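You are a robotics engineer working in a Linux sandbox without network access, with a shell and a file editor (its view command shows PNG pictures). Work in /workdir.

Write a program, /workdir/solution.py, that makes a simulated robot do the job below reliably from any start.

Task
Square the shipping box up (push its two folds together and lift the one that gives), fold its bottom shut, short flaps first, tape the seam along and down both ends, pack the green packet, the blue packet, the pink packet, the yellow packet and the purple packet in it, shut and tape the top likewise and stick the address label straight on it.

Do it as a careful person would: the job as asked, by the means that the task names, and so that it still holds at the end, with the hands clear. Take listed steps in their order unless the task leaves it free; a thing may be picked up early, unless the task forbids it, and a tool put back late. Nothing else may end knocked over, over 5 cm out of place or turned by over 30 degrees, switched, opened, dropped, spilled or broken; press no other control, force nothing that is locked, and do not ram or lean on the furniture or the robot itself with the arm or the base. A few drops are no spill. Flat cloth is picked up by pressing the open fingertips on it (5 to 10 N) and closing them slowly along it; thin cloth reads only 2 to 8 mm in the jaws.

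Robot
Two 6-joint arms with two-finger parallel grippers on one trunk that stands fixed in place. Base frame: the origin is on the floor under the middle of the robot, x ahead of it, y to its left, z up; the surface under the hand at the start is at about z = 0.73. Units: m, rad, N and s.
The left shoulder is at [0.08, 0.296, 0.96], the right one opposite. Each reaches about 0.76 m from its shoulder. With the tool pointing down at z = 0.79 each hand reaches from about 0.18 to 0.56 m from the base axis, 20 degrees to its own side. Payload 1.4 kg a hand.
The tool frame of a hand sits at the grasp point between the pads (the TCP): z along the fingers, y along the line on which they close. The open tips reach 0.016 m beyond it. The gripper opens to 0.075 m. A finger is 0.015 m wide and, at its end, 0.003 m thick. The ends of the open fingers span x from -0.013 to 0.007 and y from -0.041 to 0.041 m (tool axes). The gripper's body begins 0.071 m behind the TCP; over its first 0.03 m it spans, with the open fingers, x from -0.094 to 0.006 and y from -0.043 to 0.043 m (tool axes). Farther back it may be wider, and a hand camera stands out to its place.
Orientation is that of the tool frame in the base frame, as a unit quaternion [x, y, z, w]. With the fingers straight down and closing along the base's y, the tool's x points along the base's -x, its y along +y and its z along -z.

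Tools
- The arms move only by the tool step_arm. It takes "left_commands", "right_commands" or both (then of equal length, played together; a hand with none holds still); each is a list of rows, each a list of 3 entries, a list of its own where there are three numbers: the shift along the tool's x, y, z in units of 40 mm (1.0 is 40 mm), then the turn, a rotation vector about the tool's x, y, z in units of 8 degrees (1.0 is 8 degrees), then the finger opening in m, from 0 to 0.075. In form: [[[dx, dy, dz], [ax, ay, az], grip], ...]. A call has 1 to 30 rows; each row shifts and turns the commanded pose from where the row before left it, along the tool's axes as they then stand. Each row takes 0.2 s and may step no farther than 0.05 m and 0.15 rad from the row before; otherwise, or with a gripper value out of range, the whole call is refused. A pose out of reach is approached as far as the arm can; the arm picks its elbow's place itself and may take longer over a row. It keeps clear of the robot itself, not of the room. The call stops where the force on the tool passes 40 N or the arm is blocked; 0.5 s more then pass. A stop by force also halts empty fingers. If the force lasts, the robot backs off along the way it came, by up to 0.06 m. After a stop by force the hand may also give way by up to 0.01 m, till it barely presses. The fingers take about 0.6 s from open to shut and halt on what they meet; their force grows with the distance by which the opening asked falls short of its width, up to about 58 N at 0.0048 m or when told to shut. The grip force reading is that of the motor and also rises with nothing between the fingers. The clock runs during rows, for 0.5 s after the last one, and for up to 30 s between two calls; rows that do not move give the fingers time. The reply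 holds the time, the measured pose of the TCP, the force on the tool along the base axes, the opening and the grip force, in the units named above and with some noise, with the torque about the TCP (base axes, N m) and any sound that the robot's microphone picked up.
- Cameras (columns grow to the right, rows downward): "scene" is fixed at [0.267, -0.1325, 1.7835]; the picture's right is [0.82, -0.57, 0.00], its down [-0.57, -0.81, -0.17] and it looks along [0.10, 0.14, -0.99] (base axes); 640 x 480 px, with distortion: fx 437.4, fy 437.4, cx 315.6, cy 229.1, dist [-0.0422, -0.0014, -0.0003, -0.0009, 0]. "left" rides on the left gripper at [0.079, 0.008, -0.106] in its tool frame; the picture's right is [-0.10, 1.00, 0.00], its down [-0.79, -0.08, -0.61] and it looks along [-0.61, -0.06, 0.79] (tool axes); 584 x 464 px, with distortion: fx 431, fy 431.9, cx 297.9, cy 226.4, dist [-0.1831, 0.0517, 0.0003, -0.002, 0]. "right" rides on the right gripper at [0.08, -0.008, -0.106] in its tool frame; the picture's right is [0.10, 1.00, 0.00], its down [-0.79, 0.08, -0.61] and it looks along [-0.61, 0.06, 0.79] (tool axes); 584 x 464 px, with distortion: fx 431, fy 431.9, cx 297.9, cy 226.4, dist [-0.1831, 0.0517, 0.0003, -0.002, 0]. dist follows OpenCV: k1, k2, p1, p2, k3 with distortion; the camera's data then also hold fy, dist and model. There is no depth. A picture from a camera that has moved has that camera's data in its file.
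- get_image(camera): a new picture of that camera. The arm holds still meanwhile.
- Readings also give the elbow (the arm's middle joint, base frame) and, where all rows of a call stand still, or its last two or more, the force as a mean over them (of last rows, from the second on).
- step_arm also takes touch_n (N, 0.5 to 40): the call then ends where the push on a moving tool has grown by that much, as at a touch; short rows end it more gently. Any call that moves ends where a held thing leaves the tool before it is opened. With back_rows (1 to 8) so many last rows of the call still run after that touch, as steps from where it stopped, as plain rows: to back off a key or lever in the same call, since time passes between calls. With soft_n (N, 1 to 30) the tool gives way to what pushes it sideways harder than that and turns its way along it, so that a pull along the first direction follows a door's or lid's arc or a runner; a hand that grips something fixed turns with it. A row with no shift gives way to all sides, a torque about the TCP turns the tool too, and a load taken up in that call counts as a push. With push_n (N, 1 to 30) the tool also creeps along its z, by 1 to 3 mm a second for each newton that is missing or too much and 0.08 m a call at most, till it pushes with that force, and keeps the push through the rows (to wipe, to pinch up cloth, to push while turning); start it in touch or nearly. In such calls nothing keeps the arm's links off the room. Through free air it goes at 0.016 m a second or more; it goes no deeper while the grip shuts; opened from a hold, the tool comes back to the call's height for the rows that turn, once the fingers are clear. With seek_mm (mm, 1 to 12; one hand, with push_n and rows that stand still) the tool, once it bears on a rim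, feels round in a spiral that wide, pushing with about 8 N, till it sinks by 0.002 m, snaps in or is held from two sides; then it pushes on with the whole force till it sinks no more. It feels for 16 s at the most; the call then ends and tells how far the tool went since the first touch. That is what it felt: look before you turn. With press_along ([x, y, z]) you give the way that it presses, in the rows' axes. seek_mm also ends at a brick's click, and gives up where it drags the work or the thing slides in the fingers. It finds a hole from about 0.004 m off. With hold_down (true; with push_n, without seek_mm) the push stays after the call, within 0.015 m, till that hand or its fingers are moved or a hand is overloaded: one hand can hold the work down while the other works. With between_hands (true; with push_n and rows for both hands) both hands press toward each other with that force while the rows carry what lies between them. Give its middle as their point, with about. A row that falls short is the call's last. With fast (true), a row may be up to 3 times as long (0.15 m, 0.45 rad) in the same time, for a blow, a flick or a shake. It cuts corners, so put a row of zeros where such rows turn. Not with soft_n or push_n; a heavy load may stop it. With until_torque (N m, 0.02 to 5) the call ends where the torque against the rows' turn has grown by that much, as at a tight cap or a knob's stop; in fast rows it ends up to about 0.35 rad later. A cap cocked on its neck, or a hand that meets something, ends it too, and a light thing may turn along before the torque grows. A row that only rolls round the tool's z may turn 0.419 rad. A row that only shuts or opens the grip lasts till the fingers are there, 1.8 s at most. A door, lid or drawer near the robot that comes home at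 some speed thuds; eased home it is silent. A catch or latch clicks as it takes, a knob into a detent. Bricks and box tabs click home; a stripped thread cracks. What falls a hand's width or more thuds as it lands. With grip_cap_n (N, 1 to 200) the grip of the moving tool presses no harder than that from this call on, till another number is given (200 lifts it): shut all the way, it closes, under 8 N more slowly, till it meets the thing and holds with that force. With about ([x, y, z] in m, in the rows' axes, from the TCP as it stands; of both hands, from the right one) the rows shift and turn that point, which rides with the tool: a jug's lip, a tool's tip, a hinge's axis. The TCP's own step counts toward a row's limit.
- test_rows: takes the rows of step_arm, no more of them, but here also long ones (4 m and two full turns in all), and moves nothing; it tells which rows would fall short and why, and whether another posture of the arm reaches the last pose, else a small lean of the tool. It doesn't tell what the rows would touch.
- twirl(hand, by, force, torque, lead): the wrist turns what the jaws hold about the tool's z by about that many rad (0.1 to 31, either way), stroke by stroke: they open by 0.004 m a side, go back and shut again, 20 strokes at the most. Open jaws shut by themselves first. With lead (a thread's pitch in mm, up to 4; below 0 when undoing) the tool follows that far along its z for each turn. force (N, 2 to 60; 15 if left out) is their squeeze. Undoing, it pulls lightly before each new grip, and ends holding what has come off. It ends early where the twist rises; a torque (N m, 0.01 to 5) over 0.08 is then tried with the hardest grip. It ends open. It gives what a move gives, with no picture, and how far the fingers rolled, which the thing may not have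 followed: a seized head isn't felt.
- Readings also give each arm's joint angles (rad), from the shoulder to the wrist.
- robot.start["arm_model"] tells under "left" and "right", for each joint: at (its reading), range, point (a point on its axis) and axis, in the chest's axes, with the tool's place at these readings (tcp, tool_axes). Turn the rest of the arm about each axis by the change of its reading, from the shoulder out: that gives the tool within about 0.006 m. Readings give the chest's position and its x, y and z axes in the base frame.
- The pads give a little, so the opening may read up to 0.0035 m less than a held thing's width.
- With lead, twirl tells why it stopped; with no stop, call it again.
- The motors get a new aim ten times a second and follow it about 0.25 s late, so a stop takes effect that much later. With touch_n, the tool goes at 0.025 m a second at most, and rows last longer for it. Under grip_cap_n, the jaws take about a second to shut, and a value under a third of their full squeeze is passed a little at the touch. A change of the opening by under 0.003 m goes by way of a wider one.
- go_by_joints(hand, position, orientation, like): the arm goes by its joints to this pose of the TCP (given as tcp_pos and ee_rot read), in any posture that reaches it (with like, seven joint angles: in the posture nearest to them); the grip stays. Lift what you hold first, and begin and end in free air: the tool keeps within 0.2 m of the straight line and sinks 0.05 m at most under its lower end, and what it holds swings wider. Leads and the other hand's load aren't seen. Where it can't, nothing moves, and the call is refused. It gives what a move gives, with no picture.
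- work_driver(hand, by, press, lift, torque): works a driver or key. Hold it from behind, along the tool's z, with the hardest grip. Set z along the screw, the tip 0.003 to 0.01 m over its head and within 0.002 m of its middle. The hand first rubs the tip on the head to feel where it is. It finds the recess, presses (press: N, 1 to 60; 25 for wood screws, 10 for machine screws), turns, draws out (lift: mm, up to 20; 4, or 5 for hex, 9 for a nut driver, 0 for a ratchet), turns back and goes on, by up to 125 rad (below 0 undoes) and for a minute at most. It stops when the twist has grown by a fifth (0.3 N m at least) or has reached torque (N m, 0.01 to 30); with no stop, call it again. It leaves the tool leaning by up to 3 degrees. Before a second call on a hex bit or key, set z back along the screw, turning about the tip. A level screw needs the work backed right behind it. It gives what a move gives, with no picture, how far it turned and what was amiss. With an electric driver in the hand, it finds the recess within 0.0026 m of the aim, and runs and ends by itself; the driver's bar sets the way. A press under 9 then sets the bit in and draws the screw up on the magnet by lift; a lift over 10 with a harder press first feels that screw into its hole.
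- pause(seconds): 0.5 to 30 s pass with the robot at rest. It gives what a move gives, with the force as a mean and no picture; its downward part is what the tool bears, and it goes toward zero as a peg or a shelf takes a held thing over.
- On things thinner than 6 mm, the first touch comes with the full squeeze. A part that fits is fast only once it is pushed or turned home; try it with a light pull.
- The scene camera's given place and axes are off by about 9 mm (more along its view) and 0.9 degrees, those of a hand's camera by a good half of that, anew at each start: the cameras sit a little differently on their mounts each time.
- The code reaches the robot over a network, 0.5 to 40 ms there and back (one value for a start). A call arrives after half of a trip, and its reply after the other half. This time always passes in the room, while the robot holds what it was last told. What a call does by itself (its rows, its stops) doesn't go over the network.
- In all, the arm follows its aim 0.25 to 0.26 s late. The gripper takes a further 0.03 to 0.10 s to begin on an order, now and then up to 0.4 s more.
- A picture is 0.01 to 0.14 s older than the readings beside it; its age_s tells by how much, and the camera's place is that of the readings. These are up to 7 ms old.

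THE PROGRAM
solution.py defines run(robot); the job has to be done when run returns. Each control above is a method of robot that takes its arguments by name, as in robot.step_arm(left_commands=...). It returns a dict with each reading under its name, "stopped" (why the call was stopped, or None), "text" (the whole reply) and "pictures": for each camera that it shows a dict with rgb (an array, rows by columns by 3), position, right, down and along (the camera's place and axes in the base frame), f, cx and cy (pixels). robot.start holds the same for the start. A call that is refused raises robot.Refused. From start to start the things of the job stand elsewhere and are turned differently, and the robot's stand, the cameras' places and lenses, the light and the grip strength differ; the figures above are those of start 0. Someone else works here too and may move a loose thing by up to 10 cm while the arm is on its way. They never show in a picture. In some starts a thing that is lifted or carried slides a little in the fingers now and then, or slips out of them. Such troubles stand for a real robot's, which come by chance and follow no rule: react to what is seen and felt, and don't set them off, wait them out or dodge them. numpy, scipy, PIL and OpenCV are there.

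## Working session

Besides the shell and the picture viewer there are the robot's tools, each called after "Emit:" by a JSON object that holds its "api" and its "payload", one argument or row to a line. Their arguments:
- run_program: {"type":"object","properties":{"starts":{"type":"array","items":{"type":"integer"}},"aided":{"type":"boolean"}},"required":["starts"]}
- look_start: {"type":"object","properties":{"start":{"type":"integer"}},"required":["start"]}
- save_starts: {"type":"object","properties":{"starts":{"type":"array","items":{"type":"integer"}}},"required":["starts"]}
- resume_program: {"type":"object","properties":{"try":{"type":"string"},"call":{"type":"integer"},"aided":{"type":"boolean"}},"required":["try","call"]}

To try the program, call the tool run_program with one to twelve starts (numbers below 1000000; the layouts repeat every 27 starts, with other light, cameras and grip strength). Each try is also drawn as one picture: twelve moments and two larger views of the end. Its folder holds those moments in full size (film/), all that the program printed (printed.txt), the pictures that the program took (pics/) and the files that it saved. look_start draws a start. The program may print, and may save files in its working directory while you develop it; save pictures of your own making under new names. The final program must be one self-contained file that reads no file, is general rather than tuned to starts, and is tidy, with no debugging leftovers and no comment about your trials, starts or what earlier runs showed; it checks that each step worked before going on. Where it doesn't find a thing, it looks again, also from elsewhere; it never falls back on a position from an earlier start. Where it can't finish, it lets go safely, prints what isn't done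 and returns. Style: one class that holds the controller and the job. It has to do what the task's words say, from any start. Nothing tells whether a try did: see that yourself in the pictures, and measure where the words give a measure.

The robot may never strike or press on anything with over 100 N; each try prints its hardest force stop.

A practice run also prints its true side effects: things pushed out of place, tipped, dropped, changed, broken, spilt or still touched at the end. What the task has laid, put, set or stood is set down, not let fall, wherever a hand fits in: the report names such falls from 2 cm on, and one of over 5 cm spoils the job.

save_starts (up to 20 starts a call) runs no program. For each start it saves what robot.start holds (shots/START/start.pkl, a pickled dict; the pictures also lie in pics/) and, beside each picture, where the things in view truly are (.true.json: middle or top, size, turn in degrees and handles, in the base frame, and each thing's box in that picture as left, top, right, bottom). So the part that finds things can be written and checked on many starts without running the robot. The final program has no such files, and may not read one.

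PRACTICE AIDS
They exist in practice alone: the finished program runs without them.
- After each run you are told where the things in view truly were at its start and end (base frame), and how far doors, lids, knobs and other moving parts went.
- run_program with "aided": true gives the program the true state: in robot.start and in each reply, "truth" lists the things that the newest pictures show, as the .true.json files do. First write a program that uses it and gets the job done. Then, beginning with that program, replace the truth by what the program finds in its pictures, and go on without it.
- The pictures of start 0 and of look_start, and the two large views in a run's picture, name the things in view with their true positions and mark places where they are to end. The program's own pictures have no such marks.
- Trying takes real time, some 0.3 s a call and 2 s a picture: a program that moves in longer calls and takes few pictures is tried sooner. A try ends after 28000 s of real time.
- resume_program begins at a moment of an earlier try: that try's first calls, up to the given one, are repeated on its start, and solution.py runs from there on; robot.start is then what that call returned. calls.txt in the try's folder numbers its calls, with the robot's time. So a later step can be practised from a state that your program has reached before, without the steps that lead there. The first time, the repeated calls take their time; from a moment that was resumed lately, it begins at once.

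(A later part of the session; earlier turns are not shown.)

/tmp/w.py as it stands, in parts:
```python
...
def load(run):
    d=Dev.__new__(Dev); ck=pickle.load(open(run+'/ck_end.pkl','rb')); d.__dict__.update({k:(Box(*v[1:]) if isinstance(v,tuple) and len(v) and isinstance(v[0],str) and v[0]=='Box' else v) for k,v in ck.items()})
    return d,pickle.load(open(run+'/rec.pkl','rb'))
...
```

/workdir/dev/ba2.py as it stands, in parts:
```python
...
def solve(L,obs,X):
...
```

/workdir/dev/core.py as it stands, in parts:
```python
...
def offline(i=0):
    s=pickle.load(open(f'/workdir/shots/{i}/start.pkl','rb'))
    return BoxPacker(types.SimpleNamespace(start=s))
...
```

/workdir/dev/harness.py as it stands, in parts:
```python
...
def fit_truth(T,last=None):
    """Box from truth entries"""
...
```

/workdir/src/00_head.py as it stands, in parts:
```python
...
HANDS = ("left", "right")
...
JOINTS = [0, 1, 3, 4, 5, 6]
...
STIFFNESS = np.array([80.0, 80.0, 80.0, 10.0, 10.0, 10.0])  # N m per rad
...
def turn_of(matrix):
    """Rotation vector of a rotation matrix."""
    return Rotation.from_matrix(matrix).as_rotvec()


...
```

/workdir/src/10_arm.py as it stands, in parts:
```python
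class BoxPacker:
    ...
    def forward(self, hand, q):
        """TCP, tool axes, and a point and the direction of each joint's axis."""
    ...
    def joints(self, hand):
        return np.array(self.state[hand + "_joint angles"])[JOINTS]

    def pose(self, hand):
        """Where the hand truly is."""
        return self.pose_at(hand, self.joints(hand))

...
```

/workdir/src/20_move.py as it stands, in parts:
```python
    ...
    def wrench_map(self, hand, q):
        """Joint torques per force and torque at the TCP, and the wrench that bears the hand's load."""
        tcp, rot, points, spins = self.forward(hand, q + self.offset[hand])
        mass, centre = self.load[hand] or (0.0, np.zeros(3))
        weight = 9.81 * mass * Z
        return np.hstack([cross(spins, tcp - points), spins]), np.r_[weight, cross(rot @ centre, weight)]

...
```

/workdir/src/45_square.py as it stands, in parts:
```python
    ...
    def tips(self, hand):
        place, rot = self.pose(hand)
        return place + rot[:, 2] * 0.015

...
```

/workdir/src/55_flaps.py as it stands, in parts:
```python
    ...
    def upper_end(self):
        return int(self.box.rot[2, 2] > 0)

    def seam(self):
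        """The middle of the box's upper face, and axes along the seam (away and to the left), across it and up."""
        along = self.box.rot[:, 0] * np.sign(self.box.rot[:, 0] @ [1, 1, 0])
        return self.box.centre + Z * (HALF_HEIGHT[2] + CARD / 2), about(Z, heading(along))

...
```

```bash
cd /workdir; cut -c1-210 runs/048_start9/log.txt | grep -vE "^#[0-9]+ [0-9.]+ \|[lr] \[ ?0.26" | sed -n 8,200p
```

```text
#145 pack green left 0.9395299215577496 [-0.4546 -1.5254 -5.1479]
#147 320.9 |l [0.609 0.269 0.808] e[-0.7 -0.8  0.5] 0.3d F[-0.8 -0.   0. ] g71.6/0  
#148 322.2 |l [0.61  0.268 0.763] e[ 0.8 -1.8 -0. ] 0.2d F[ 0.2  0.  -0.1] g71.6/0  
#149 324.8 |l [0.607 0.269 0.756] e[-2.4 -0.8 -7. ] 0.5d F[-0.6  0.2  1.1] g50.9/18  
#150 325.9 |l [0.607 0.271 0.799] e[-2.3  0.6 -8.4] 0.9d F[-0.7  0.3  2.3] g50.9/18  
#151 332.7 |l [0.356 0.105 0.979] e[-0.9 -0.3 -6.3] 0.6d F[-0.7  0.   2.7] g50.9/17  
#151     green [ 15.  -5. 232.] yaw 0 tilt 12 box [0.35  0.092 0.782] 
#152 335.1 |l [0.34  0.096 0.814] e[-3.4 -0.2 -4.8] 0.5d F[0.  0.3 0.4] g50.9/18  
#152     green [ 5. 10. 67.] yaw 1 tilt 6 box [0.35  0.092 0.783] 
#153 337.0 |l [0.338 0.096 0.768] e[-2.1  1.5 -4.3] 0.2d F[-0.4  0.1  1.5] g51.3/7  
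#153     green [ 4. 13. 20.] yaw 0 tilt 6 box [0.35  0.092 0.782] 
#154 338.3 |l [0.337 0.096 0.768] e[-3.2  2.  -4.8] 0.4d F[-0.4  0.1  1.5] g58.1/0  
#154     green [ 4. 13. 15.] yaw 0 tilt 3 box [0.35  0.092 0.782] 
#155 340.5 |l [0.378 0.088 0.799] e[-0.9 -0.5 -0.9] 0.4d F[-0.2  0.4 -0.6] g36.0/0  
#155     green [ 4. 13. 15.] yaw 0 tilt 3 box [0.35  0.092 0.783] 
#156 342.4 |l [0.378 0.085 0.789] e[20.9 -6.3 19.9] 5.1d F[-0.8 -0.3 -7.4] g74.7/0  
#156     green [ 3. 34. 15.] yaw 1 tilt 3 box [0.351 0.093 0.782] 
#157 344.7 |l [0.354 0.104 0.983] e[-2.9 -0.6 -2.7] 0.1d F[-0.4  0.4  0.8] g57.9/0  
#157     green [ 3. 33. 15.] yaw 1 tilt 3 box [0.347 0.094 0.782] 
#158 MARK green
#158 places blue [(np.float64(0.8924547878183939), array([ -0.4274, -23.3631,   0.2698,   0.0006,  -0.    , -36.4299,  -1.3583,   0.0076,  -0.0294])), (np.float64(0.6981842495621385), array([  3.502 , -22.3255,
#158 pack blue left 0.9137246562029089 [-0.1026  2.0364 -7.5785]
#160 357.3 |l [0.612 0.151 0.806] e[ 2.9  1.5 -0.1] 1.0d F[-1.2  0.3  0. ] g73.5/0  
#161 358.7 |l [0.609 0.152 0.76 ] e[ 0.5  2.1 -0.4] 0.3d F[-0.3 -0.1 -0.6] g73.5/0  
#162 361.2 |l [0.609 0.152 0.756] e[-0.2  2.3 -4.6] 0.3d F[-0.8  0.2  0.3] g53.5/18  
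#163 362.4 |l [0.608 0.153 0.801] e[-1.4  3.1 -5.2] 0.6d F[-1.1  0.3  1.7] g53.5/18  
#164 368.9 |l [0.381 0.105 0.98 ] e[ 2.3 -0.4 -2.7] 0.5d F[-0.7  0.3  1.5] g53.4/18  
#164     blue [ 15. -32. 232.] yaw -2 tilt 37 box [0.347 0.094 0.782] 
#165 371.2 |l [0.382 0.092 0.818] e[-1.7  1.9 -3.4] 0.3d F[-0.8  0.1  1.3] g53.4/18  
#165     blue [  6. -38.  70.] yaw -1 tilt 31 box [0.347 0.094 0.783] 
#166 373.2 |l [0.384 0.088 0.772] e[-2.5  1.  -3.7] 0.2d F[-0.1  0.3 -0.2] g53.7/4  
#166     blue [  4. -42.  24.] yaw -0 tilt 29 box [0.347 0.094 0.782] 
#167 374.5 |l [0.386 0.089 0.772] e[-1.   1.7 -3.7] 0.5d F[-0.7  0.2  0.3] g58.4/0  
#167     blue [  4. -52.  14.] yaw -0 tilt 3 box [0.347 0.094 0.782] 
#168 377.2 |l [0.378 0.105 0.981] e[-1.  -0.6 -1.9] 0.4d F[-0.7  0.9  1.4] g60.3/0  
#168     blue [  4. -52.  14.] yaw -0 tilt 3 box [0.347 0.094 0.782] 
#169 MARK blue
#169 places pink [(np.float64(0.9137397650330619), array([-0.6817, -5.075 , -0.8746,  0.0001,  0.0102, -7.3675, -8.8623,  0.0096, -0.0089])), (np.float64(0.5968496050889126), array([ 3.1501, -6.7958,  3.2615, -
#169 pack pink left 0.8742979048139671 [41.4366  0.1113  0.0836]
#171 386.9 |l [0.649 0.032 0.799] e[-0.2 -1.3  2.8] 0.5d F[-0.4  0.3 -0.6] g66.5/0  
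#172 388.2 |l [0.647 0.034 0.748] e[-2.7  0.2 -3. ] 0.4d F[-0.1  0.2 -0.1] g66.5/0  
#173 391.0 |l [0.647 0.034 0.748] e[-2.   0.2 -3.3] 0.4d F[ 0.  0. -0.] g43.2/18  
#174 392.1 |l [0.647 0.035 0.789] e[-2.1  1.4 -7.2] 0.8d F[-1.2  0.3  2. ] g43.2/18  
#175 396.7 |l [0.353 0.105 0.982] e[-2.3  0.7 -2.9] 0.5d F[-0.3  0.6  1.6] g43.2/18  
#175     pink [ 13.  -5. 236.] yaw -10 tilt 49 box [0.347 0.094 0.782] 
#176 399.0 |l [0.343 0.098 0.816] e[-2.9  2.2 -4.3] 0.3d F[-0.4  0.4  0.8] g43.2/18  
#176     pink [ 8.  3. 70.] yaw -5 tilt 42 box [0.347 0.094 0.783] 
#177 401.0 |l [0.345 0.089 0.786] e[ 1.9 -5.4 11.6] 1.5d F[ 1.4 -1.7 -7.4] g43.8/6  
#177     pink [-3.  1. 45.] yaw -0 tilt 6 box [0.347 0.094 0.782] 
#178 402.1 |l [0.35  0.087 0.787] e[ 6.8 -7.1 12.9] 2.4d F[ 0.9 -1.6 -6.9] g51.4/0  
#178     pink [-2. -6. 35.] yaw 1 tilt 37 box [0.348 0.093 0.782] 
#179 404.4 |l [0.355 0.105 0.983] e[-0.7  0.7 -2.2] 0.2d F[-0.8  0.9  1.7] g51.4/0  
#179     pink [-2. -6. 35.] yaw 1 tilt 37 box [0.348 0.093 0.782] 
#180 MARK pink
#180 places yellow [(np.float64(0.6402435056312381), array([  1.8289,   5.7   ,   0.1448,   0.0037,   0.012 , -30.1062,  -5.183 ,   0.0061,  -0.0144])), (np.float64(0.6948759194111752), array([  0.1276, -11.573
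#180 pack yellow right -0.2099800540034533 [-34.5685 -16.6673  11.9635]
#180 drag yellow right 0.6 0.757257451745258 [-0.1302  0.1093  0.    ] [ 0.0024  0.     95.1027 12.785  20.3272  2.692 ]
#181 417.0 |r [ 0.651 -0.137  0.8  ] e[ 4.5 -1.3  3.3] 0.4d F[ 2.2  1.1 -1.2] g0.2/41  
#182 419.1 |r [ 0.646 -0.137  0.772] e[-0.4 -1.4 -1.2] 0.4d F[ 0.3  0.4 -4. ] g0.2/41  
#183 423.6 |r [ 0.524 -0.025  0.8  ] e[3.2 0.6 2.4] 0.7d F[-0.2  0.1 -0. ] g0.2/41  
#183 pack yellow right 0.980360336841403 [ 0.1488 -0.0693  1.8847]
#185 427.9 |r [ 0.528 -0.026  0.812] e[2.3 0.8 8. ] 0.9d F[ 0.1  0.4 -1.7] g68.0/0  
#186 429.2 |r [ 0.527 -0.027  0.761] e[ 0.8 -0.2  1.9] 0.2d F[ 0.4  0.5 -1.2] g68.0/0  
#187 431.9 |r [ 0.525 -0.028  0.755] e[-0.7 -1.4 -3.9] 0.5d F[ 0.2  0.2 -0.1] g45.0/18  
#188 433.1 |r [ 0.524 -0.029  0.8  ] e[-1.5 -1.6 -4. ] 0.9d F[0.5 0.1 1.1] g45.0/18  
#189 436.6 |r [0.347 0.122 0.978] e[-3.3 -1.4 -5.9] 0.7d F[-0.2 -0.8  1.2] g45.0/18  
#189     yellow [ 32.   2. 231.] yaw -97 tilt 26 box [0.348 0.094 0.782] 
#190 438.7 |r [0.315 0.099 0.85 ] e[-2.  -2.1 -1.7] 0.5d F[-0.1  0.3 -0.6] g45.0/18  
#190     yellow [  1.  33. 102.] yaw -93 tilt 10 box [0.348 0.093 0.782] 
#191 441.0 |r [0.308 0.095 0.817] e[1.6 1.4 3.3] 0.5d F[-0.1  0.8 -2.1] g45.8/6  
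#191     yellow [-3. 38. 70.] yaw -95 tilt 12 box [0.348 0.093 0.783] 
#192 442.7 |r [0.308 0.095 0.817] e[2.3 0.8 3.3] 0.5d F[-0.2  0.9 -2.4] g53.8/0  
#192     yellow [-3. 45. 50.] yaw -91 tilt 21 box [0.348 0.093 0.783] 
#193 445.0 |r [0.353 0.122 0.983] e[ 2.  -1.8 -0.8] 0.4d F[-0.3 -0.2  0.3] g53.8/0  
#193     yellow [-4. 45. 50.] yaw -91 tilt 21 box [0.348 0.094 0.782] 
#194 MARK yellow
#194 places purple [(np.float64(0.043747154141884195), array([-23.6991,   0.1368,   0.0542,   0.0006,   0.0082, -17.0496,   6.1142,  -0.0367,  -0.04  ])), (np.float64(0.41213644461021376), array([-10.997 ,   2.
#194 pack purple right 0.7748931345941874 [-34.8556  -3.3105   7.8571]
#196 457.3 |r [ 0.384 -0.196  0.802] e[-5.   7.   4.4] 3.1d F[ 3.2 -0.5 -2.5] g71.3/0  
#197 458.6 |r [ 0.382 -0.2    0.762] e[-6.9  3.3  9.7] 2.9d F[ 6.4  4.6 -7.5] g71.1/0  
#198 461.3 |r [ 0.394 -0.204  0.759] e[ 5.4 -0.8  6.3] 1.3d F[ 2.7  2.6 -4. ] g50.0/18  
#199 462.9 |r [ 0.387 -0.207  0.795] e[-1.9 -3.6 -1.8] 1.1d F[ 1.8  2.3 -1.6] g50.0/18  
#200 471.1 |r [0.493 0.014 1.02 ] e[-0.7 -2.1 -1.8] 0.6d F[-0.4 -0.   0.7] g49.9/18  
#201 475.2 |r [0.37  0.102 0.979] e[ 0.2 -3.  -2.7] 0.9d F[-1.2 -0.4  1.1] g49.9/18  
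#201     purple [ 13. -26. 225.] yaw -88 tilt 11 box [0.348 0.093 0.782] 
#202 477.1 |r [0.385 0.091 0.836] e[ 1.1 -1.8 -0.1] 0.2d F[-0.4 -0.1  0.4] g49.9/18  
#202     purple [  4. -32.  82.] yaw -89 tilt 25 box [0.348 0.093 0.783] 
#203 479.1 |r [0.387 0.089 0.807] e[ 1.2 -0.1 12.3] 0.5d F[ 1.3  0.5 -2.5] g50.8/6  
#203     purple [  1. -34.  53.] yaw -89 tilt 22 box [0.348 0.093 0.782] 
#204 480.8 |r [0.386 0.089 0.808] e[ 0.5  0.4 13.2] 0.6d F[ 1.6  0.5 -3. ] g58.7/0  
#204     purple [  1. -34.  53.] yaw -89 tilt 22 box [0.348 0.093 0.782] 
#205 482.9 |r [0.369 0.105 0.977] e[-0.4  0.3 -4.2] 0.5d F[0.  0.3 0.3] g58.7/0  
#205     purple [  1. -34.  53.] yaw -89 tilt 22 box [0.348 0.093 0.782] 
#206 MARK purple
#209 BOX [0.348 0.094 0.782] a [-0.16 -0.99 -0.  ] h [ 0. -0.  1.] skew 90.0 [[90, 90, 90, 90], [0, 0, 1, -1]] err 0.7
#209 MARK packed
#209     green [ 3. 33. 15.] yaw -0 tilt 3 box [0.348 0.094 0.782] 
#209     blue [  5. -59.  14.] yaw -0 tilt 3 box [0.348 0.094 0.782] 
#209     pink [ -2. -10.  33.] yaw -0 tilt 33 box [0.348 0.094 0.782] 
#209     yellow [-4. 45. 50.] yaw -91 tilt 21 box [0.348 0.094 0.782] 
#209     purple [  1. -34.  53.] yaw -89 tilt 22 box [0.348 0.094 0.782] 
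#209 short (np.float64(1.0), array([177.5136,  -9.7659,  60.1637,  41.8954,  22.8223,  17.1656,   2.752 , -12.766 ])) (np.float64(1.0), array([164.2437,  19.5685,  53.0358,  39.9991,  18.4336, -11.0756,  12.784
#210 494.6 |r [ 0.32  -0.067  0.901] e[-0.6 -2.8 -1.7] 0.5d F[ 2.8  4.9 -3.9] g0.1/44  
#211 498.7 |l [0.367 0.248 0.898] e[-4.4 -2.2 -5.7] 0.4d F[-0.8  1.4  2.5] g0.2/46  
#212 501.2 |l [0.361 0.179 0.883] e[-0.2  0.6 -3.2] 0.3d F[-1.1 -5.  -1.4] g0.2/46 |r [0.334 0.008 0.883] e[ 0.6 -0.8 -1.9] 0.3d F[ 1.1  5.7 -2.8] g0.1/46  
#212 BOX [0.348 0.093 0.782] a [-0.16 -0.99  0.  ] h [-0.  0.  1.] skew 90.0 [[90, 90, 90, 90], [49, 48, 1, -1]] err 0.7
#213 504.2 |l [0.356 0.178 0.788] e[-3.2 -0.1 -3.7] 0.8d F[0.1 2.9 1.2] g0.2/46 |r [0.339 0.007 0.792] e[ 1.1 -0.4  0.4] 0.1d F[-0.5 -2.2 -2.3] g0.1/45  
#213 BOX [0.348 0.093 0.782] a [-0.16 -0.99 -0.  ] h [-0. -0.  1.] skew 90.0 [[90, 90, 90, 90], [147, 150, 1, -1]] err 0.7
#214 514.7  
#214 BOX [0.348 0.093 0.782] a [-0.16 -0.99  0.  ] h [-0.  0.  1.] skew 90.0 [[90, 90, 90, 90], [148, 151, 1, -1]] err 0.8
#215 517.2 |l [0.359 0.177 0.883] e[-2.9 -0.6 -2.9] 0.3d F[-0.1  1.2  2.3] g0.2/46 |r [0.332 0.006 0.884] e[-0.7 -2.6 -0.7] 0.4d F[ 0.9  1.4 -1.5] g0.1/44  
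#215 BOX [0.348 0.093 0.782] a [-0.16 -0.99 -0.  ] h [-0. -0.  1.] skew 90.0 [[90, 90, 90, 90], [90, 92, 1, -1]] err 0.7
#217 BOX [0.348 0.093 0.782] a [-0.16 -0.99 -0.  ] h [ 0. -0.  1.] skew 90.0 [[90, 90, 90, 90], [90, 92, 1, -1]] err 0.7
#217 steer left 1.0 [-0.0672 -1.6846]
#218 528.6 |l [0.272 0.173 0.956] e[-2.4  0.7 -2.5] 0.0d F[-0.3  0.6  1.5] g39.8/0  
#219 529.9 |l [0.272 0.173 0.911] e[-1.7  0.  -3.2] 0.2d F[-0.1  0.5  1.4] g39.8/0  
#220 531.6 |l [0.273 0.172 0.911] e[-0.7 -0.4 -3.2] 0.1d F[-0.3  0.6  1.6] g2.4/60  
#221 534.8 |l [0.415 0.166 0.911] e[ 1.2  0.3 -3.1] 0.9d F[-0.7  0.4  0.9] g2.4/60  
#222 536.1 |l [0.415 0.166 0.912] e[ 1.6  0.5 -2. ] 0.3d F[-0.5  0.1  0.2] g39.5/0  
#223 537.2 |l [0.412 0.164 0.956] e[-2.  -1.2 -2.9] 0.5d F[-0.2  0.4  2.2] g39.5/0  
#224 BOX [0.393 0.06  0.782] a [-0.9  -0.44 -0.  ] h [-0. -0.  1.] skew 90.0 [[90, 90, 90, 90], [90, 92, 1, -1]] err 0.6
#224 MARK yawed
#224 long 1.0 [138.3498 -32.0971  49.071   40.6288  35.4744 -39.5974  40.4028  -0.8047] 1.0 [ 0.09   52.     44.6319 71.0553 14.8515]
#225 543.0 |r [ 0.526 -0.016  0.906] e[ 1.4 -1.2  3.4] 0.4d F[0.6 1.2 0.3] g0.1/45  
#226 548.8 |l [0.411 0.208 0.9  ] e[-1.8  0.5 -6.8] 0.6d F[-1.1  0.5 -0.5] g0.0/46  
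#227 550.5 |l [0.431 0.173 0.903] e[-0.5 -1.  -3.1] 0.4d F[ 1.  -4.2  1.6] g0.0/46 |r [0.504 0.017 0.896] e[-2.6 -2.7 -6.2] 1.5d F[-2.   6.9 -0.6] g0.1/45  
#227 BOX [0.393 0.06  0.782] a [-0.9  -0.44 -0.  ] h [-0. -0.  1.] skew 90.0 [[90, 90, 90, 90], [90, 92, 14, 13]] err 0.6
#228 553.0 |l [0.449 0.144 0.886] e[-1.8 -0.9 -3.4] 0.2d F[ 2.4 -5.5 -1.7] g0.0/46 |r [0.49  0.048 0.883] e[-0.4 -3.6 -3.5] 0.7d F[-3.1  7.8 -3.4] g0.1/45  
#228 BOX [0.395 0.061 0.782] a [-0.9  -0.44  0.  ] h [ 0. -0.  1.] skew 90.0 [[90, 90, 90, 90], [90, 92, 50, 49]] err 0.8
#229 556.0 |l [0.468 0.13  0.846] e[ 2.1 -0.9  1.5] 1.2d F[-0.4 -0.  -5.9] g0.0/46 |r [0.476 0.075 0.848] e[-4.8  4.   1.6] 1.0d F[ 0.2  0.3 -6.6] g0.1/45  
#229 BOX [0.395 0.061 0.782] a [-0.9  -0.44 -0.  ] h [-0. -0.  1.] skew 90.0 [[90, 90, 90, 90], [90, 92, 90, 90]] err 0.8
#230 558.3 |r [0.458 0.078 0.851] e[14.2 -0.7  4.9] 3.4d F[-2.3  0.5 -6.5] g74.9/0  
#230 BOX [0.394 0.062 0.782] a [-0.9  -0.45 -0.  ] h [-0. -0.  1.] skew 90.0 [[90, 90, 90, 90], [90, 92, 90, 85]] err 0.6
#231 561.0 |l [0.468 0.145 0.864] e[-0.7 -1.3 -2.6] 0.3d F[-0.4  1.2  0.5] g0.0/46 |r [0.465 0.082 0.86 ] e[21.1  3.9 13.5] 6.0d F[ -2.3  -0.7 -13.5] g74.9/0 stopped in row 8 (right hand): the arm was blocked (
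#231 BOX [0.397 0.064 0.782] a [-0.88 -0.47 -0.  ] h [-0.  0.  1.] skew 90.0 [[90, 90, 90, 90], [90, 92, 85, 76]] err 0.7
#232 BOX [0.397 0.064 0.782] a [-0.88 -0.47 -0.  ] h [-0. -0.  1.] skew 90.0 [[90, 90, 90, 90], [90, 92, 85, 76]] err 0.7
#232 MARK long2
#232 Traceback (most recent call last):
  File "solution.py", line 1301, in run
    try: main(d)
         ~~~~^^^
  File "solution.py", line 1407, in main
    assert d.box.flaps[1,2:].min()>80
           ^^^^^^^^^^^^^^^^^^^^^^^^^^
AssertionError

#232 MARK end
```

View /workdir/runs/048_start9/film.png

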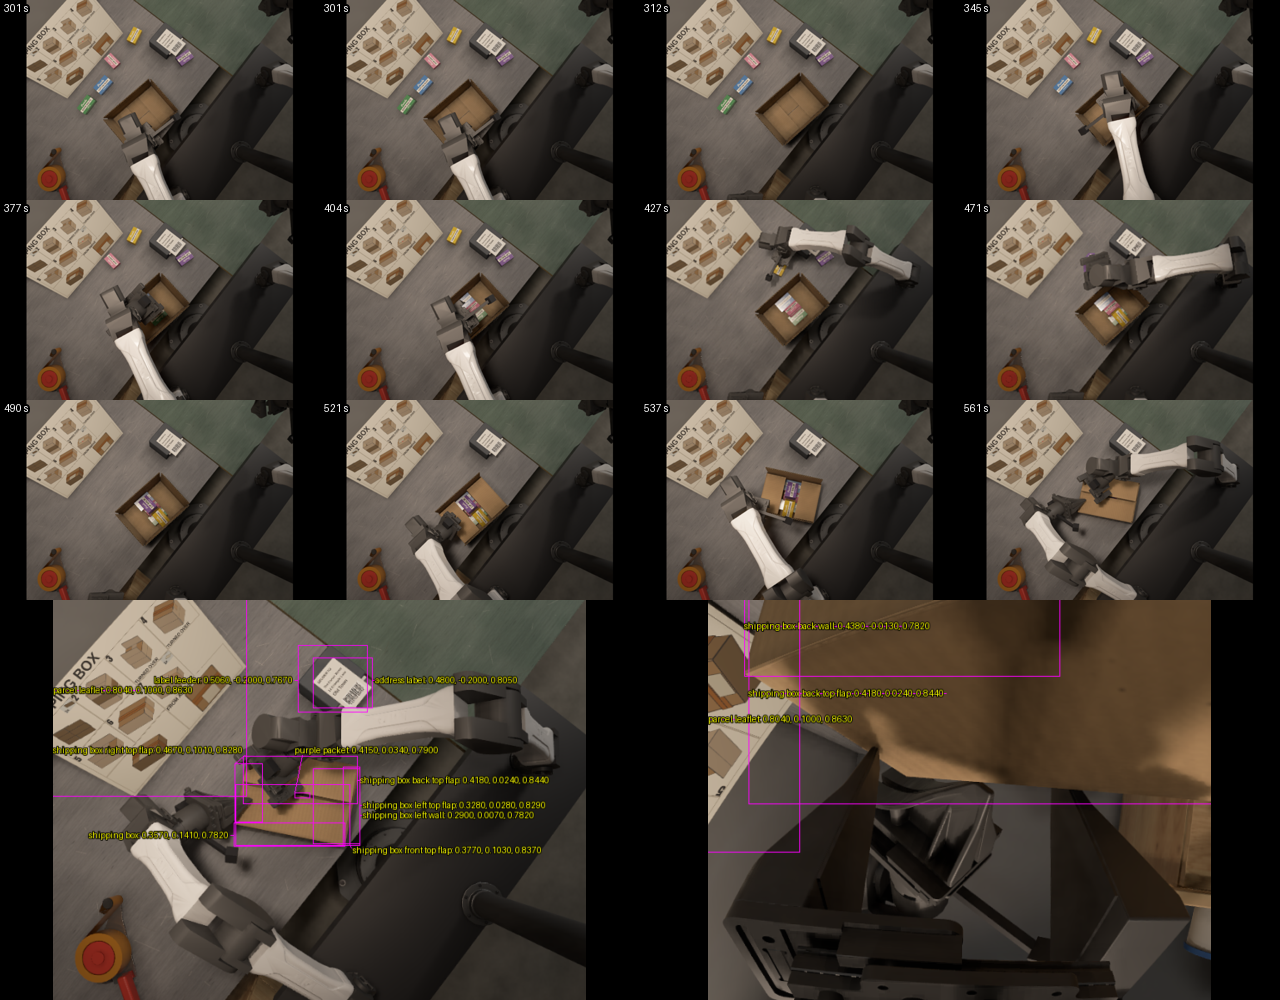

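```bash
cd /workdir; grep "^#231 5" runs/048_start9/log.txt | cut -c150-600; grep -n -A22 " long " runs/040_start9/log.txt | cut -c1-260; ls runs; cat dev/e16.py
```

```text
 g74.9/0 stopped in row 8 (right hand): the arm was blocked (hand on something outside); the commanded pose is now the measured one stopped in row 8 (right hand): the arm was blocked (hand on something outside); the commanded pose is now the measured one
2:#59 long 1.0299847861433835 [123.9807 -14.3974  55.394  -30.9777  41.4137  35.2187] 1.0284185452912977 [ 0.0588 52.     42.     61.3715 16.5207]
3-#60 139.6 |r [ 0.491 -0.03   0.987] e[-0.3 -0.5 -0.2] 0.3d F[-0.1 -0.1  0.2] g0.1/46  
4-#61 142.1 |l [0.386 0.195 0.986] e[ 0.8  0.4 -3.7] 0.5d F[-0.2 -0.2 -0. ] g0.0/43  
5-#62 143.8 |l [0.405 0.161 0.989] e[ 1.9 -0.1 -0.6] 0.2d F[ 2.2 -5.5 -0. ] g0.0/42 |r [0.473 0.004 0.985] e[-1.2 -1.  -2.1] 0.9d F[-2.2  6.3 -0.5] g0.1/46  
6-#62 BOX [0.392 0.06  0.868] a [0.91 0.42 0.  ] h [ 0.01 -0.   -1.  ] skew 90.3 [[89, 91, 14, 13], [0, 0, 0, 1]] err 0.6
7-#63 146.0 |l [0.423 0.133 0.969] e[ 1.7  2.  -3.9] 1.1d F[ 2.4 -6.8 -1.6] g0.0/42 |r [0.46  0.035 0.969] e[ 0.7 -1.8 -1.3] 0.4d F[-2.8  8.  -3.7] g0.1/46  
8-#63 BOX [0.392 0.065 0.866] a [0.91 0.41 0.  ] h [ 0. -0. -1.] skew 90.4 [[89, 91, 50, 46], [0, 0, 0, 0]] err 0.9
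9-#64 148.4 |l [0.44  0.117 0.931] e[4.5 2.  1.7] 1.5d F[-0.2 -1.4 -6.2] g0.0/43 |r [0.447 0.06  0.932] e[-3.2  4.1  1.8] 1.0d F[ 0.3  0.4 -6.7] g0.1/46  
10-#64 BOX [0.392 0.064 0.866] a [ 0.91  0.41 -0.  ] h [ 0. -0. -1.] skew 90.4 [[90, 91, 90, 90], [0, 0, 0, 1]] err 0.6
11-#65 150.7 |r [0.415 0.068 0.933] e[1.4 3.9 3.1] 1.4d F[-0.7 -0.3 -6.3] g74.8/0  
12-#65 BOX [0.391 0.065 0.866] a [0.91 0.41 0.  ] h [ 0. -0. -1.] skew 90.6 [[91, 91, 90, 89], [0, 0, 0, 0]] err 0.5
13-#66 152.9 |l [0.437 0.131 0.95 ] e[ 0.2  0.3 -1.6] 0.3d F[0.2 0.2 0.1] g0.0/42 |r [0.411 0.064 0.93 ] e[-2.5  0.2  0.1] 0.2d F[ -0.   -0.4 -12.1] g74.8/0  
14-#66 BOX [0.391 0.065 0.866] a [0.91 0.41 0.  ] h [ 0. -0. -1.] skew 90.6 [[91, 91, 90, 90], [0, 0, 0, 0]] err 0.5
15-#67 BOX [0.391 0.065 0.866] a [0.91 0.41 0.  ] h [ 0.  0. -1.] skew 90.6 [[91, 91, 90, 90], [0, 0, 0, 0]] err 0.5
16-#67 MARK long
17-#68 159.2 |l [0.422 0.643 0.826] e[0.9 2.2 0.7] 0.4d F[ 0.   0.1 -0.2] g49.5/0  
18-#69 160.7 |l [0.419 0.641 0.755] e[-1.6 -0.1 -0.3] 0.3d F[ 0.1 -0.1 -0.3] g49.5/0  
19-#70 162.9 |l [0.418 0.639 0.75 ] e[-2.8 -1.5 -5.3] 0.6d F[-0.2 -0.   0.4] g21.8/60  
20-#71 164.4 |l [0.417 0.644 0.796] e[-2.4  2.  -3.3] 0.6d F[0.4 0.3 0.6] g21.8/60  
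21-#72 BOX [0.391 0.065 0.866] a [0.91 0.41 0.  ] h [ 0.  0. -1.] skew 90.6 [[91, 91, 90, 90], [0, 0, 0, 0]] err 0.5
22-#73 172.7 |l [0.279 0.083 1.165] e[-0.2  3.3  2.5] 0.8d F[ 1.  -1.1 -1. ] g21.8/60  
23-#74 174.9 |l [ 0.219 -0.023  1.062] e[0.8 0.5 0.6] 0.3d F[ 0.7 -2.2 -0.6] g21.8/60  
24-#77 BOX [0.391 0.065 0.866] a [0.91 0.41 0.  ] h [ 0.  0. -1.] skew 90.6 [[91, 91, 90, 90], [0, 0, 0, 0]] err 0.5
003_start2
004_start9
005_start16
005_start3
005_start9
006_start16
006_start2
006_start7
006_start9
007_start9
008_start9
009_start9
010_start9
011_start9
012_start9
013_start9
014_start9
015_start9
016_start9
017_start9
018_start9
019_start9
020_start9
021_start9
022_start9
023_start9
024_start9
025_start9
026_start9
027_start9
028_start9
029_start9
030_start9
031_start2
031_start9
032_start9
033_start2
033_start9
034_start2
034_start9
035_start9
036_start9
037_start9
038_start9
039_start9
040_start9
041_start9
042_start9
043_start9
044_start9
045_start9
046_start9
047_start9
048_start9
def where(d):
    c,G=d.gun_pose(); m,F=d.seam(); true_box(d,(),True); p=F.T@(c+G@ROLLER-m); g=d.T.get('red tape gun',dict(centre=c))
    d.say('   roller',(p*1000).round(1),'force',(F.T@d.effort('left',c+G@ROLLER-d.pose('left')[0])).round(1),'tilt %.0f'%np.degrees(np.arcsin(G[:,0]@F[:,0])),'slip',((g['centre']-c)@G*1000).round(1))
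    return p
def main(d):
    b=true_box(d,('scene','left')); assert b.flaps[0,2:].min()>80
    E=LENGTH/2+CARD; W=d.roller_way; A=-52; N=6; S=4.7
    d.move(0.03,left=[W(-E,-TAIL,0,-90),W(-E,-TAIL,0,-90,S)],wait=1); where(d)
    d.move(0.04,left=W(-E,-0.010,0,-90,S)); where(d)
    d.move(0.04,left=W(-E,0.008,0,-90,2.5)); p=where(d)
    assert DRY or p[0]>-0.125
    d.move(0.05,left=W(-E+0.03,0,0,0,N)); where(d)
    d.move(0.05,left=W(-0.06,0,0,0,N)); where(d)
    m,F=d.seam()
    others=np.vstack([d.body('left',d.inverse('left',*W(a,h,t,n)[:2])) for a,h,t,n in ((-0.06,0,0,0),(0,0,-10,0),(0.06,0,-25,0),(E,0,A,0),(E,-TAIL,A,90))])
    c=show(d,'hold',d.choose('right',lambda s,*a:[d.astride(m+F@[s,-0.062,0.03],*a,opening=0.0),d.astride(m+F@[s,-0.062,0.002],*a,-Z*12,opening=0.0)],[-0.04,40,30],[0.03,110,70],others=[others]*2))
    p,R=d.target('right'); d.move(0.12,right=[Way(p,R),Way(p+Z*0.02,R),c.route[0],c.route[1]]); where(d)
    d.move(0.05,left=W(0,0,-10,0,N)); where(d)
    d.move(0.05,left=[W(0.06,0,-25,0,N),W(0.085,0,A,0,N)]); p=where(d); d.mark('far')
    lead=p[0]-0.085
    d.move(0.04,left=[W(E-lead,0,A,0,N),W(E+0.015-lead,0,A,0,4.5)]); p=where(d)
    assert DRY or p[2]<0.003
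    d.move(0.04,left=[W(E,-0.02,A,90,0),W(E,-0.02,A,90,S)]); where(d)
    d.move(0.04,left=W(E,-TAIL,A,90,S)); where(d); d.look('scene'); d.mark('down')
    for a in (-42,-32,-22):
        d.move(0.04,left=W(E,-TAIL,a,90,2)); where(d)
        if 'snap' in d.state['text']: break
    d.move(0.05,left=W(E+0.03,-TAIL,a,90,0)); where(d)
    d.move(0.08,left=W(E+0.025,0.02,a,90,0)); where(d)
    d.move(0.08,left=W(0.05,0.05,-10,0,0)); where(d)
    d.move(0.1,right=[c.route[1]._replace(push=np.zeros(3)),c.route[0]])
    d.travel('left',d.posture('left',*d.gun_way(d.gun[0]+Z*0.15,d.gun[1])[:2])); true_box(d)
    m,F=d.seam()
    for P,dirn in ((m+F[:,0]*0.12,[-0.7,1,-0.8]),(m-F[:,0]*0.1,[0.7,0.6,-0.8])):
        v=vantage(d,'right',P,F@np.array(dirn),0.28)
        if v: d.travel('right',d.posture('right',*v),OPEN); d.look('right')
```

```bash
cd /workdir; cat /tmp/w.py; cat > /tmp/a.py <<'E'
exec(open('/workdir/dev/core.py').read())
import glob
b=offline(9)
for R in sorted(glob.glob('runs/0[234]*')):
    try: rec=pickle.load(open(R+'/rec.pkl','rb'))
    except Exception as e: continue
    best=[]
    for r in rec:
        if r['name']!='step_arm': continue
        for h in HANDS:
            if h+'_commands' not in r['kw']: continue
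            q=np.array(r['reply'][h+'_joint angles'])[JOINTS]; p,Rm=b.forward(h,q)[:2]; a,A=b.forward(h,r['aim'][h])[:2]
            d=np.linalg.norm(a-p); t=np.linalg.norm(turn_of(A@Rm.T))
            if r['reply']['stopped'] and h in r['reply']['stopped'][:40]: print(R,r['n'],h,'STOP d=%.3f rot=%.2f'%(d,t),(r['aim'][h]-q).round(2),r['reply']['stopped'][:70])
            elif not r['reply']['stopped']: best.append((d,t,r['n']))
    if best: print(R,'max ok d',np.round(max(best),3),'max ok rot',np.round(max(best,key=lambda x:x[1]),3))
E
python3 /tmp/a.py
```

```text
import sys,pickle,re; sys.path.insert(0,'/workdir/dev')
import numpy as np
src=open('/workdir/solution.py').read(); G={}; exec(compile(src,'s','exec'),G); globals().update({k:v for k,v in G.items() if not k.startswith('__')})
def load(run):
    d=Dev.__new__(Dev); ck=pickle.load(open(run+'/ck_end.pkl','rb')); d.__dict__.update({k:(Box(*v[1:]) if isinstance(v,tuple) and len(v) and isinstance(v[0],str) and v[0]=='Box' else v) for k,v in ck.items()})
    return d,pickle.load(open(run+'/rec.pkl','rb'))
if __name__=='__main__':
  for run,calls,pair in (('runs/036_start9',range(40,52),(0,1)),('runs/037_start9',(45,46,47,48),(0,1)),('runs/037_start9',(61,62,63),(2,3)),('runs/038_start9',(62,63),(2,3))):
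    d,rec=load(run)
    for r in rec:
        if r['n'] not in calls or 'left_tcp_pos' not in r['reply']: continue
        d.state=r['reply']; d.aim=r['aim']; d.lead=r['lead']; d.goal=r['goal']
        T={t['name'].replace('shipping box ',''):t for t in r['reply']['truth']}
        d.box,_=fit_truth(T,d.box)
        for h in HANDS:
            q=d.joints(h); jac,ld=d.wrench_map(h,q); tq=STIFFNESS*(d.aim[h]-q-0.7*d.lead[h]); W=np.linalg.solve(jac,tq)
            i=d.side_for(h,pair); c,R,hf=d.panels(d.box)[4+i]; piv=c-R[:,1]*FLAP/2; p,Rt=d.pose(h)
            ax=np.cross(R[:,2],R[:,1]); M=(W[3:]+np.cross(p-piv,W[:3]))@ax
            B=d.body(h,q,r['more']['grip'][h] if 'more' in r else 0); loc=(B[:,:3]-piv)@R; m=(loc[:,1]<FLAP+0.004)&(loc[:,1]>0); k=np.argmin(np.where(m,loc[:,2],9))
            if np.linalg.norm(W[:3])>2: print(run[5:8],r['n'],h[0],'flap %.0f'%d.box.flaps[0,i],'M %.2f'%M,'F(along,away,out)',(W[:3]@R).round(1),'tip',((d.tips(h)-piv)@R*1000).round(0),'nearest',(loc[k]*1000).round(0))
runs/020_start9 max ok d [ 0.042  0.13  34.   ] max ok rot [ 0.04   0.144 22.   ]
runs/021_start9 max ok d [ 0.074  0.248 37.   ] max ok rot [ 0.074  0.248 37.   ]
runs/022_start9 max ok d [ 0.066  0.204 41.   ] max ok rot [ 0.047  0.228 36.   ]
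runs/024_start9 max ok d [  0.173   0.537 265.   ] max ok rot [  0.173   0.537 265.   ]
runs/025_start9 17 right STOP d=0.147 rot=0.54 [ 0.08 -0.04 -0.06 -0.28 -0.34  0.11] stopped in row 2 (right hand): the arm was blocked (hand on something 
runs/025_start9 38 right STOP d=0.147 rot=0.54 [ 0.1  -0.03 -0.06 -0.24 -0.36  0.1 ] stopped in row 2 (right hand): the arm was blocked (hand on something 
runs/025_start9 78 right STOP d=0.164 rot=0.61 [ 0.12 -0.04 -0.07 -0.26 -0.43  0.13] stopped in row 2 (right hand): the arm was blocked (hand on something 
runs/025_start9 88 right STOP d=0.020 rot=0.05 [ 0.05  0.03 -0.03 -0.01 -0.01 -0.  ] stopped in row 7 (right hand): the force on the tool passed its limit 
runs/025_start9 155 right STOP d=0.158 rot=0.60 [ 0.1  -0.06 -0.05 -0.26 -0.42  0.12] stopped in row 2 (right hand): the arm was blocked (hand on something 
runs/025_start9 max ok d [ 0.14   0.497 76.   ] max ok rot [ 0.14   0.497 76.   ]
runs/026_start9 max ok d [0.01  0.032 8.   ] max ok rot [ 0.009  0.039 11.   ]
runs/027_start9 99 right STOP d=0.052 rot=0.14 [-0.02  0.08  0.03 -0.04  0.12 -0.02] stopped in row 7 (right hand): the force on the tool passed its limit 
runs/027_start9 max ok d [ 0.071  0.261 13.   ] max ok rot [ 0.071  0.261 13.   ]
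runs/028_start9 91 right STOP d=0.131 rot=0.47 [ 0.07 -0.04 -0.06 -0.25 -0.25  0.09] stopped in row 2 (right hand): the arm was blocked (hand on something 
runs/028_start9 111 right STOP d=0.130 rot=0.47 [ 0.07 -0.02 -0.07 -0.25 -0.27  0.09] stopped in row 2 (right hand): the arm was blocked (hand on something 
runs/028_start9 max ok d [ 0.132  0.481 55.   ] max ok rot [ 0.132  0.481 55.   ]
runs/029_start9 max ok d [ 0.006  0.021 49.   ] max ok rot [ 0.006  0.021 49.   ]
runs/030_start9 169 right STOP d=0.149 rot=0.53 [ 0.08 -0.04 -0.07 -0.3  -0.29  0.1 ] stopped in row 2 (right hand): the arm was blocked; the commanded pose
runs/030_start9 max ok d [ 0.138  0.485 50.   ] max ok rot [ 0.138  0.485 50.   ]
runs/031_start2 max ok d [0.007 0.024 1.   ] max ok rot [0.007 0.024 1.   ]
runs/031_start9 max ok d [ 0.129  0.46  28.   ] max ok rot [ 0.129  0.46  28.   ]
runs/032_start9 max ok d [ 0.152  0.447 34.   ] max ok rot [ 0.152  0.447 34.   ]
runs/033_start2 max ok d [0.046 0.121 9.   ] max ok rot [0.046 0.121 9.   ]
runs/033_start9 max ok d [ 0.133  0.474 29.   ] max ok rot [ 0.133  0.474 29.   ]
runs/034_start2 max ok d [0.008 0.026 1.   ] max ok rot [0.008 0.026 1.   ]
runs/034_start9 max ok d [ 0.134  0.476 26.   ] max ok rot [ 0.134  0.476 26.   ]
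runs/035_start9 max ok d [ 0.136  0.476 26.   ] max ok rot [ 0.136  0.476 26.   ]
runs/036_start9 max ok d [ 0.065  0.278 54.   ] max ok rot [ 0.065  0.278 54.   ]
runs/037_start9 max ok d [ 0.1    0.278 64.   ] max ok rot [ 0.1    0.278 64.   ]
runs/038_start9 max ok d [ 0.058  0.171 62.   ] max ok rot [ 0.058  0.171 62.   ]
runs/039_start9 max ok d [ 0.05   0.152 63.   ] max ok rot [ 0.05   0.152 63.   ]
runs/040_start9 max ok d [ 0.085  0.284 66.   ] max ok rot [ 0.085  0.284 66.   ]
runs/041_start9 max ok d [ 0.086  0.282 85.   ] max ok rot [ 0.086  0.282 85.   ]
runs/042_start9 max ok d [ 0.086  0.292 85.   ] max ok rot [ 0.086  0.292 85.   ]
runs/043_start9 max ok d [  0.034   0.091 122.   ] max ok rot [  0.031   0.13  125.   ]
runs/044_start9 158 right STOP d=0.157 rot=0.45 [ 0.11  0.11  0.06  0.2  -0.17  0.04] stopped in row 6 (right hand): the arm was blocked; the commanded pose
runs/044_start9 159 right STOP d=0.184 rot=0.56 [ 0.14  0.11  0.06  0.26 -0.25  0.06] stopped in row 19 (right hand): the arm was blocked (hand on something
runs/044_start9 160 right STOP d=0.210 rot=0.64 [ 0.12  0.16  0.08  0.32 -0.22  0.05] stopped in row 16 (right hand): the arm was blocked (hand on something
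runs/044_start9 max ok d [  0.114   0.336 157.   ] max ok rot [  0.114   0.336 157.   ]
runs/045_start9 max ok d [  0.103   0.286 156.   ] max ok rot [  0.103   0.286 156.   ]
runs/046_start9 max ok d [  0.09    0.324 173.   ] max ok rot [  0.087   0.329 174.   ]
runs/047_start9 max ok d [  0.089   0.236 156.   ] max ok rot [  0.089   0.236 156.   ]
runs/048_start9 231 right STOP d=0.112 rot=0.37 [0.02 0.08 0.06 0.22 0.04 0.02] stopped in row 8 (right hand): the arm was blocked (hand on something 
runs/048_start9 max ok d [  0.058   0.188 230.   ] max ok rot [  0.058   0.188 230.   ]
```

```bash
cd /workdir; cat > /tmp/a.py <<'E'
exec(open('/tmp/w.py').read().split("if __name__")[0])
for run,calls in (('runs/048_start9',(229,230,231)),('runs/040_start9',(64,65,66,71)),('runs/042_start9',range(77,88))):
    d,rec=load(run)
    for r in rec:
        if r['n'] not in calls or 'left_tcp_pos' not in r['reply']: continue
        d.state=r['reply']; d.aim=r['aim']; d.lead=r['lead']; d.goal=r['goal']
        T={t['name'].replace('shipping box ',''):t for t in r['reply']['truth']}
        d.box,_=fit_truth(T,d.box); m,F=d.seam()
        h='right'; q=d.joints(h); jac,ld=d.wrench_map(h,q); tq=STIFFNESS*(d.aim[h]-q-0.7*d.lead[h]); W=np.linalg.solve(jac,tq)
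        p,R=d.pose(h); g=r['reply']['right_finger_gap']
        print(run[5:8],r['n'],d.box.flaps[d.upper_end(),2:].round(),[((p+R@[0.004,s*g/2,0.015]-m)@F*1000).round(0) for s in(1,-1)],'W',(W[:3]@F).round(1),'ft',r['reply']['right_ft_force'],'left',((d.tips('left')-m)@F*1000).round(0))
E
python3 /tmp/a.py
```

```text
048 229 [90. 90.] [array([ 83., -17.,   0.]), array([ 83., -17.,   0.])] W [ 4.5  0.5 -6.7] ft [-6.3, -5.0, 6.5] left [89. 19.  3.]
048 230 [90. 85.] [array([41., 15.,  1.]), array([100., -32.,   5.])] W [-2.5  2.2 -5.4] ft [7.2, 2.9, 4.7] left [90. 18.  2.]
048 231 [85. 76.] [array([46., 15.,  9.]), array([103., -34.,  16.])] W [ 6.4  2.7 -9.5] ft [0.0, -0.7, 2.6] left [93. 29. 21.]
040 64 [90. 90.] [array([ 53., -19.,   0.]), array([ 53., -19.,   0.])] W [-2.   0.1 -7.7] ft [-3.5, -3.9, 4.4] left [59. 19.  2.]
040 65 [90. 89.] [array([-2., 22.,  1.]), array([ 58., -22.,   2.])] W [-1.1  0.3 -6.1] ft [2.4, 1.6, 6.6] left [60. 18.  1.]
040 66 [90. 90.] [array([-7., 20., -2.]), array([ 53., -25.,  -2.])] W [ 7.   1.  -9.6] ft [2.5, 1.4, 11.9] left [63. 32. 21.]
040 71 [90. 90.] [array([-7., 20., -2.]), array([ 53., -25.,  -2.])] W [ 7.   1.  -9.6] ft [1.9, 1.7, 11.8] left [ 262.  515. -137.]
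042 80 [90. 90.] [array([-7., 18., -2.]), array([ 53., -26.,  -2.])] W [ 5.5  0.7 -9.9] ft [1.7, 1.7, 11.8] left [-164.  -24.  139.]
042 81 [90. 90.] [array([-7., 18., -2.]), array([ 53., -26.,  -2.])] W [ 5.5  0.7 -9.9] ft [2.1, 0.3, 12.4] left [-165.  -23.  186.]
042 82 [90. 90.] [array([-7., 18., -2.]), array([ 53., -26.,  -2.])] W [ 5.5  0.7 -9.9] ft [1.1, 1.1, 10.6] left [-157.  -25.  214.]
042 83 [90. 90.] [array([-7., 19., -2.]), array([ 53., -26.,  -2.])] W [ 5.5  0.7 -9.9] ft [1.9, 1.7, 11.7] left [-130.  -25.  206.]
042 84 [90. 90.] [array([-7., 19., -1.]), array([ 53., -25.,  -1.])] W [  6.1   0.9 -10. ] ft [2.3, 1.1, 11.6] left [-97. -25. 207.]
042 85 [90. 90.] [array([ 25., -66.,  -1.]), array([ 25., -66.,  -1.])] W [  1.7   0.8 -11.8] ft [2.7, 1.1, 13.0] left [-97. -25. 207.]
042 86 [90. 90.] [array([ 25., -66.,  -2.]), array([ 26., -66.,  -2.])] W [  1.1   0.8 -11.5] ft [-0.4, 0.5, 12.2] left [ -1. -24. 208.]
042 87 [90. 90.] [array([ 25., -65.,  -2.]), array([ 25., -66.,  -2.])] W [  1.1   0.9 -11.5] ft [-0.4, -0.4, 12.1] left [217. -24. 157.]
```

```bash
cd /workdir; for r in runs/006_* runs/033_* runs/034_* runs/048*; do echo $r; ls -l --time-style=full-iso $r | awk '{print $7, $9}' | sort | sed -n '2,3p;$p' | cut -c1-8,19-; ls -l --time-style=full-iso $r/pics | awk '{print $7, $9}' | sort | sed -n '2p;$p'| cut -c1-8,19-; done; head -5 runs/048_start9/calls.txt; nproc; ps aux | head -20
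```

```text
runs/006_start16
00:00:00 calls.txt
00:00:00 film.png
03:28:27 film
00:00:00 000_left.json
00:00:00 046_right.png
runs/006_start2
00:00:00 calls.txt
00:00:00 film.png
03:28:28 film
00:00:00 000_left.json
00:00:00 046_right.png
runs/006_start7
00:00:00 calls.txt
00:00:00 film.png
03:28:34 film
00:00:00 000_left.json
00:00:00 046_right.png
runs/006_start9
00:00:00 calls.txt
00:00:00 film.png
03:28:27 film
00:00:00 000_left.json
00:00:00 046_right.png
runs/033_start2
00:00:00 calls.txt
00:00:00 film.png
06:11:12 film
00:00:00 000_left.json
00:00:00 005_scene.png
runs/033_start9
00:00:00 calls.txt
00:00:00 film.png
06:13:56 film
00:00:00 000_left.json
00:00:00 027_scene.png
runs/034_start2
00:00:00 calls.txt
00:00:00 film.png
06:18:34 film
00:00:00 000_left.json
00:00:00 005_scene.png
runs/034_start9
00:00:00 calls.txt
00:00:00 film.png
06:29:26 ck_squared.pkl
00:00:00 000_left.json
00:00:00 040_scene.png
runs/048_start9
00:00:00 calls.txt
00:00:00 film.png
08:59:52 film
00:00:00 176_scene.json
00:00:00 278_scene.png
1 2.6 s step_arm
2 2.6 s get_image
3 4.8 s step_arm
4 6.3 s step_arm
5 8.1 s step_arm
2
USER       PID %CPU %MEM    VSZ   RSS TTY      STAT START   TIME COMMAND
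root         1  0.2  0.3  66244 13876 ?        S<Ll 02:58   0:51 /process_api --firecracker-init --addr 0.0.0.0:2024 --max-ws-buffer-size 32768 --block-local-connections --log-vsock-port 5002 --control-vsock-port 5001 --listen-vsock-port 2024 --tcp-readiness-only --auth-required
root         2  0.0  0.0      0     0 ?        S    02:58   0:00 [kthreadd]
root         3  0.0  0.0      0     0 ?        S    02:58   0:00 [pool_workqueue_release]
root         4  0.0  0.0      0     0 ?        I<   02:58   0:00 [kworker/R-rcu_gp]
root         5  0.0  0.0      0     0 ?        I<   02:58   0:00 [kworker/R-sync_wq]
root         6  0.0  0.0      0     0 ?        I<   02:58   0:00 [kworker/R-kvfree_rcu_reclaim]
root         7  0.0  0.0      0     0 ?        I<   02:58   0:00 [kworker/R-slub_flushwq]
root         8  0.0  0.0      0     0 ?        I<   02:58   0:00 [kworker/R-netns]
root        10  0.0  0.0      0     0 ?        I<   02:58   0:00 [kworker/0:0H]
root        13  0.0  0.0      0     0 ?        I<   02:58   0:00 [kworker/R-mm_percpu_wq]
root        14  0.0  0.0      0     0 ?        S    02:58   0:00 [ksoftirqd/0]
root        15  0.0  0.0      0     0 ?        I    02:58   0:01 [rcu_preempt]
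root        16  0.0  0.0      0     0 ?        S    02:58   0:00 [rcu_exp_par_gp_kthread_worker/0]
root        17  0.0  0.0      0     0 ?        S    02:58   0:00 [rcu_exp_gp_kthread_worker]
root        18  0.0  0.0      0     0 ?        S    02:58   0:00 [migration/0]
root        19  0.0  0.0      0     0 ?        I<   02:58   0:00 [kworker/R-vmap_drain]
root        20  0.0  0.0      0     0 ?        I<   02:58   0:00 [kworker/R-vmap_drain_helpers]
root        21  0.0  0.0      0     0 ?        S    02:58   0:00 [cpuhp/0]
root        22  0.0  0.0      0     0 ?        S    02:58   0:00 [cpuhp/1]
```

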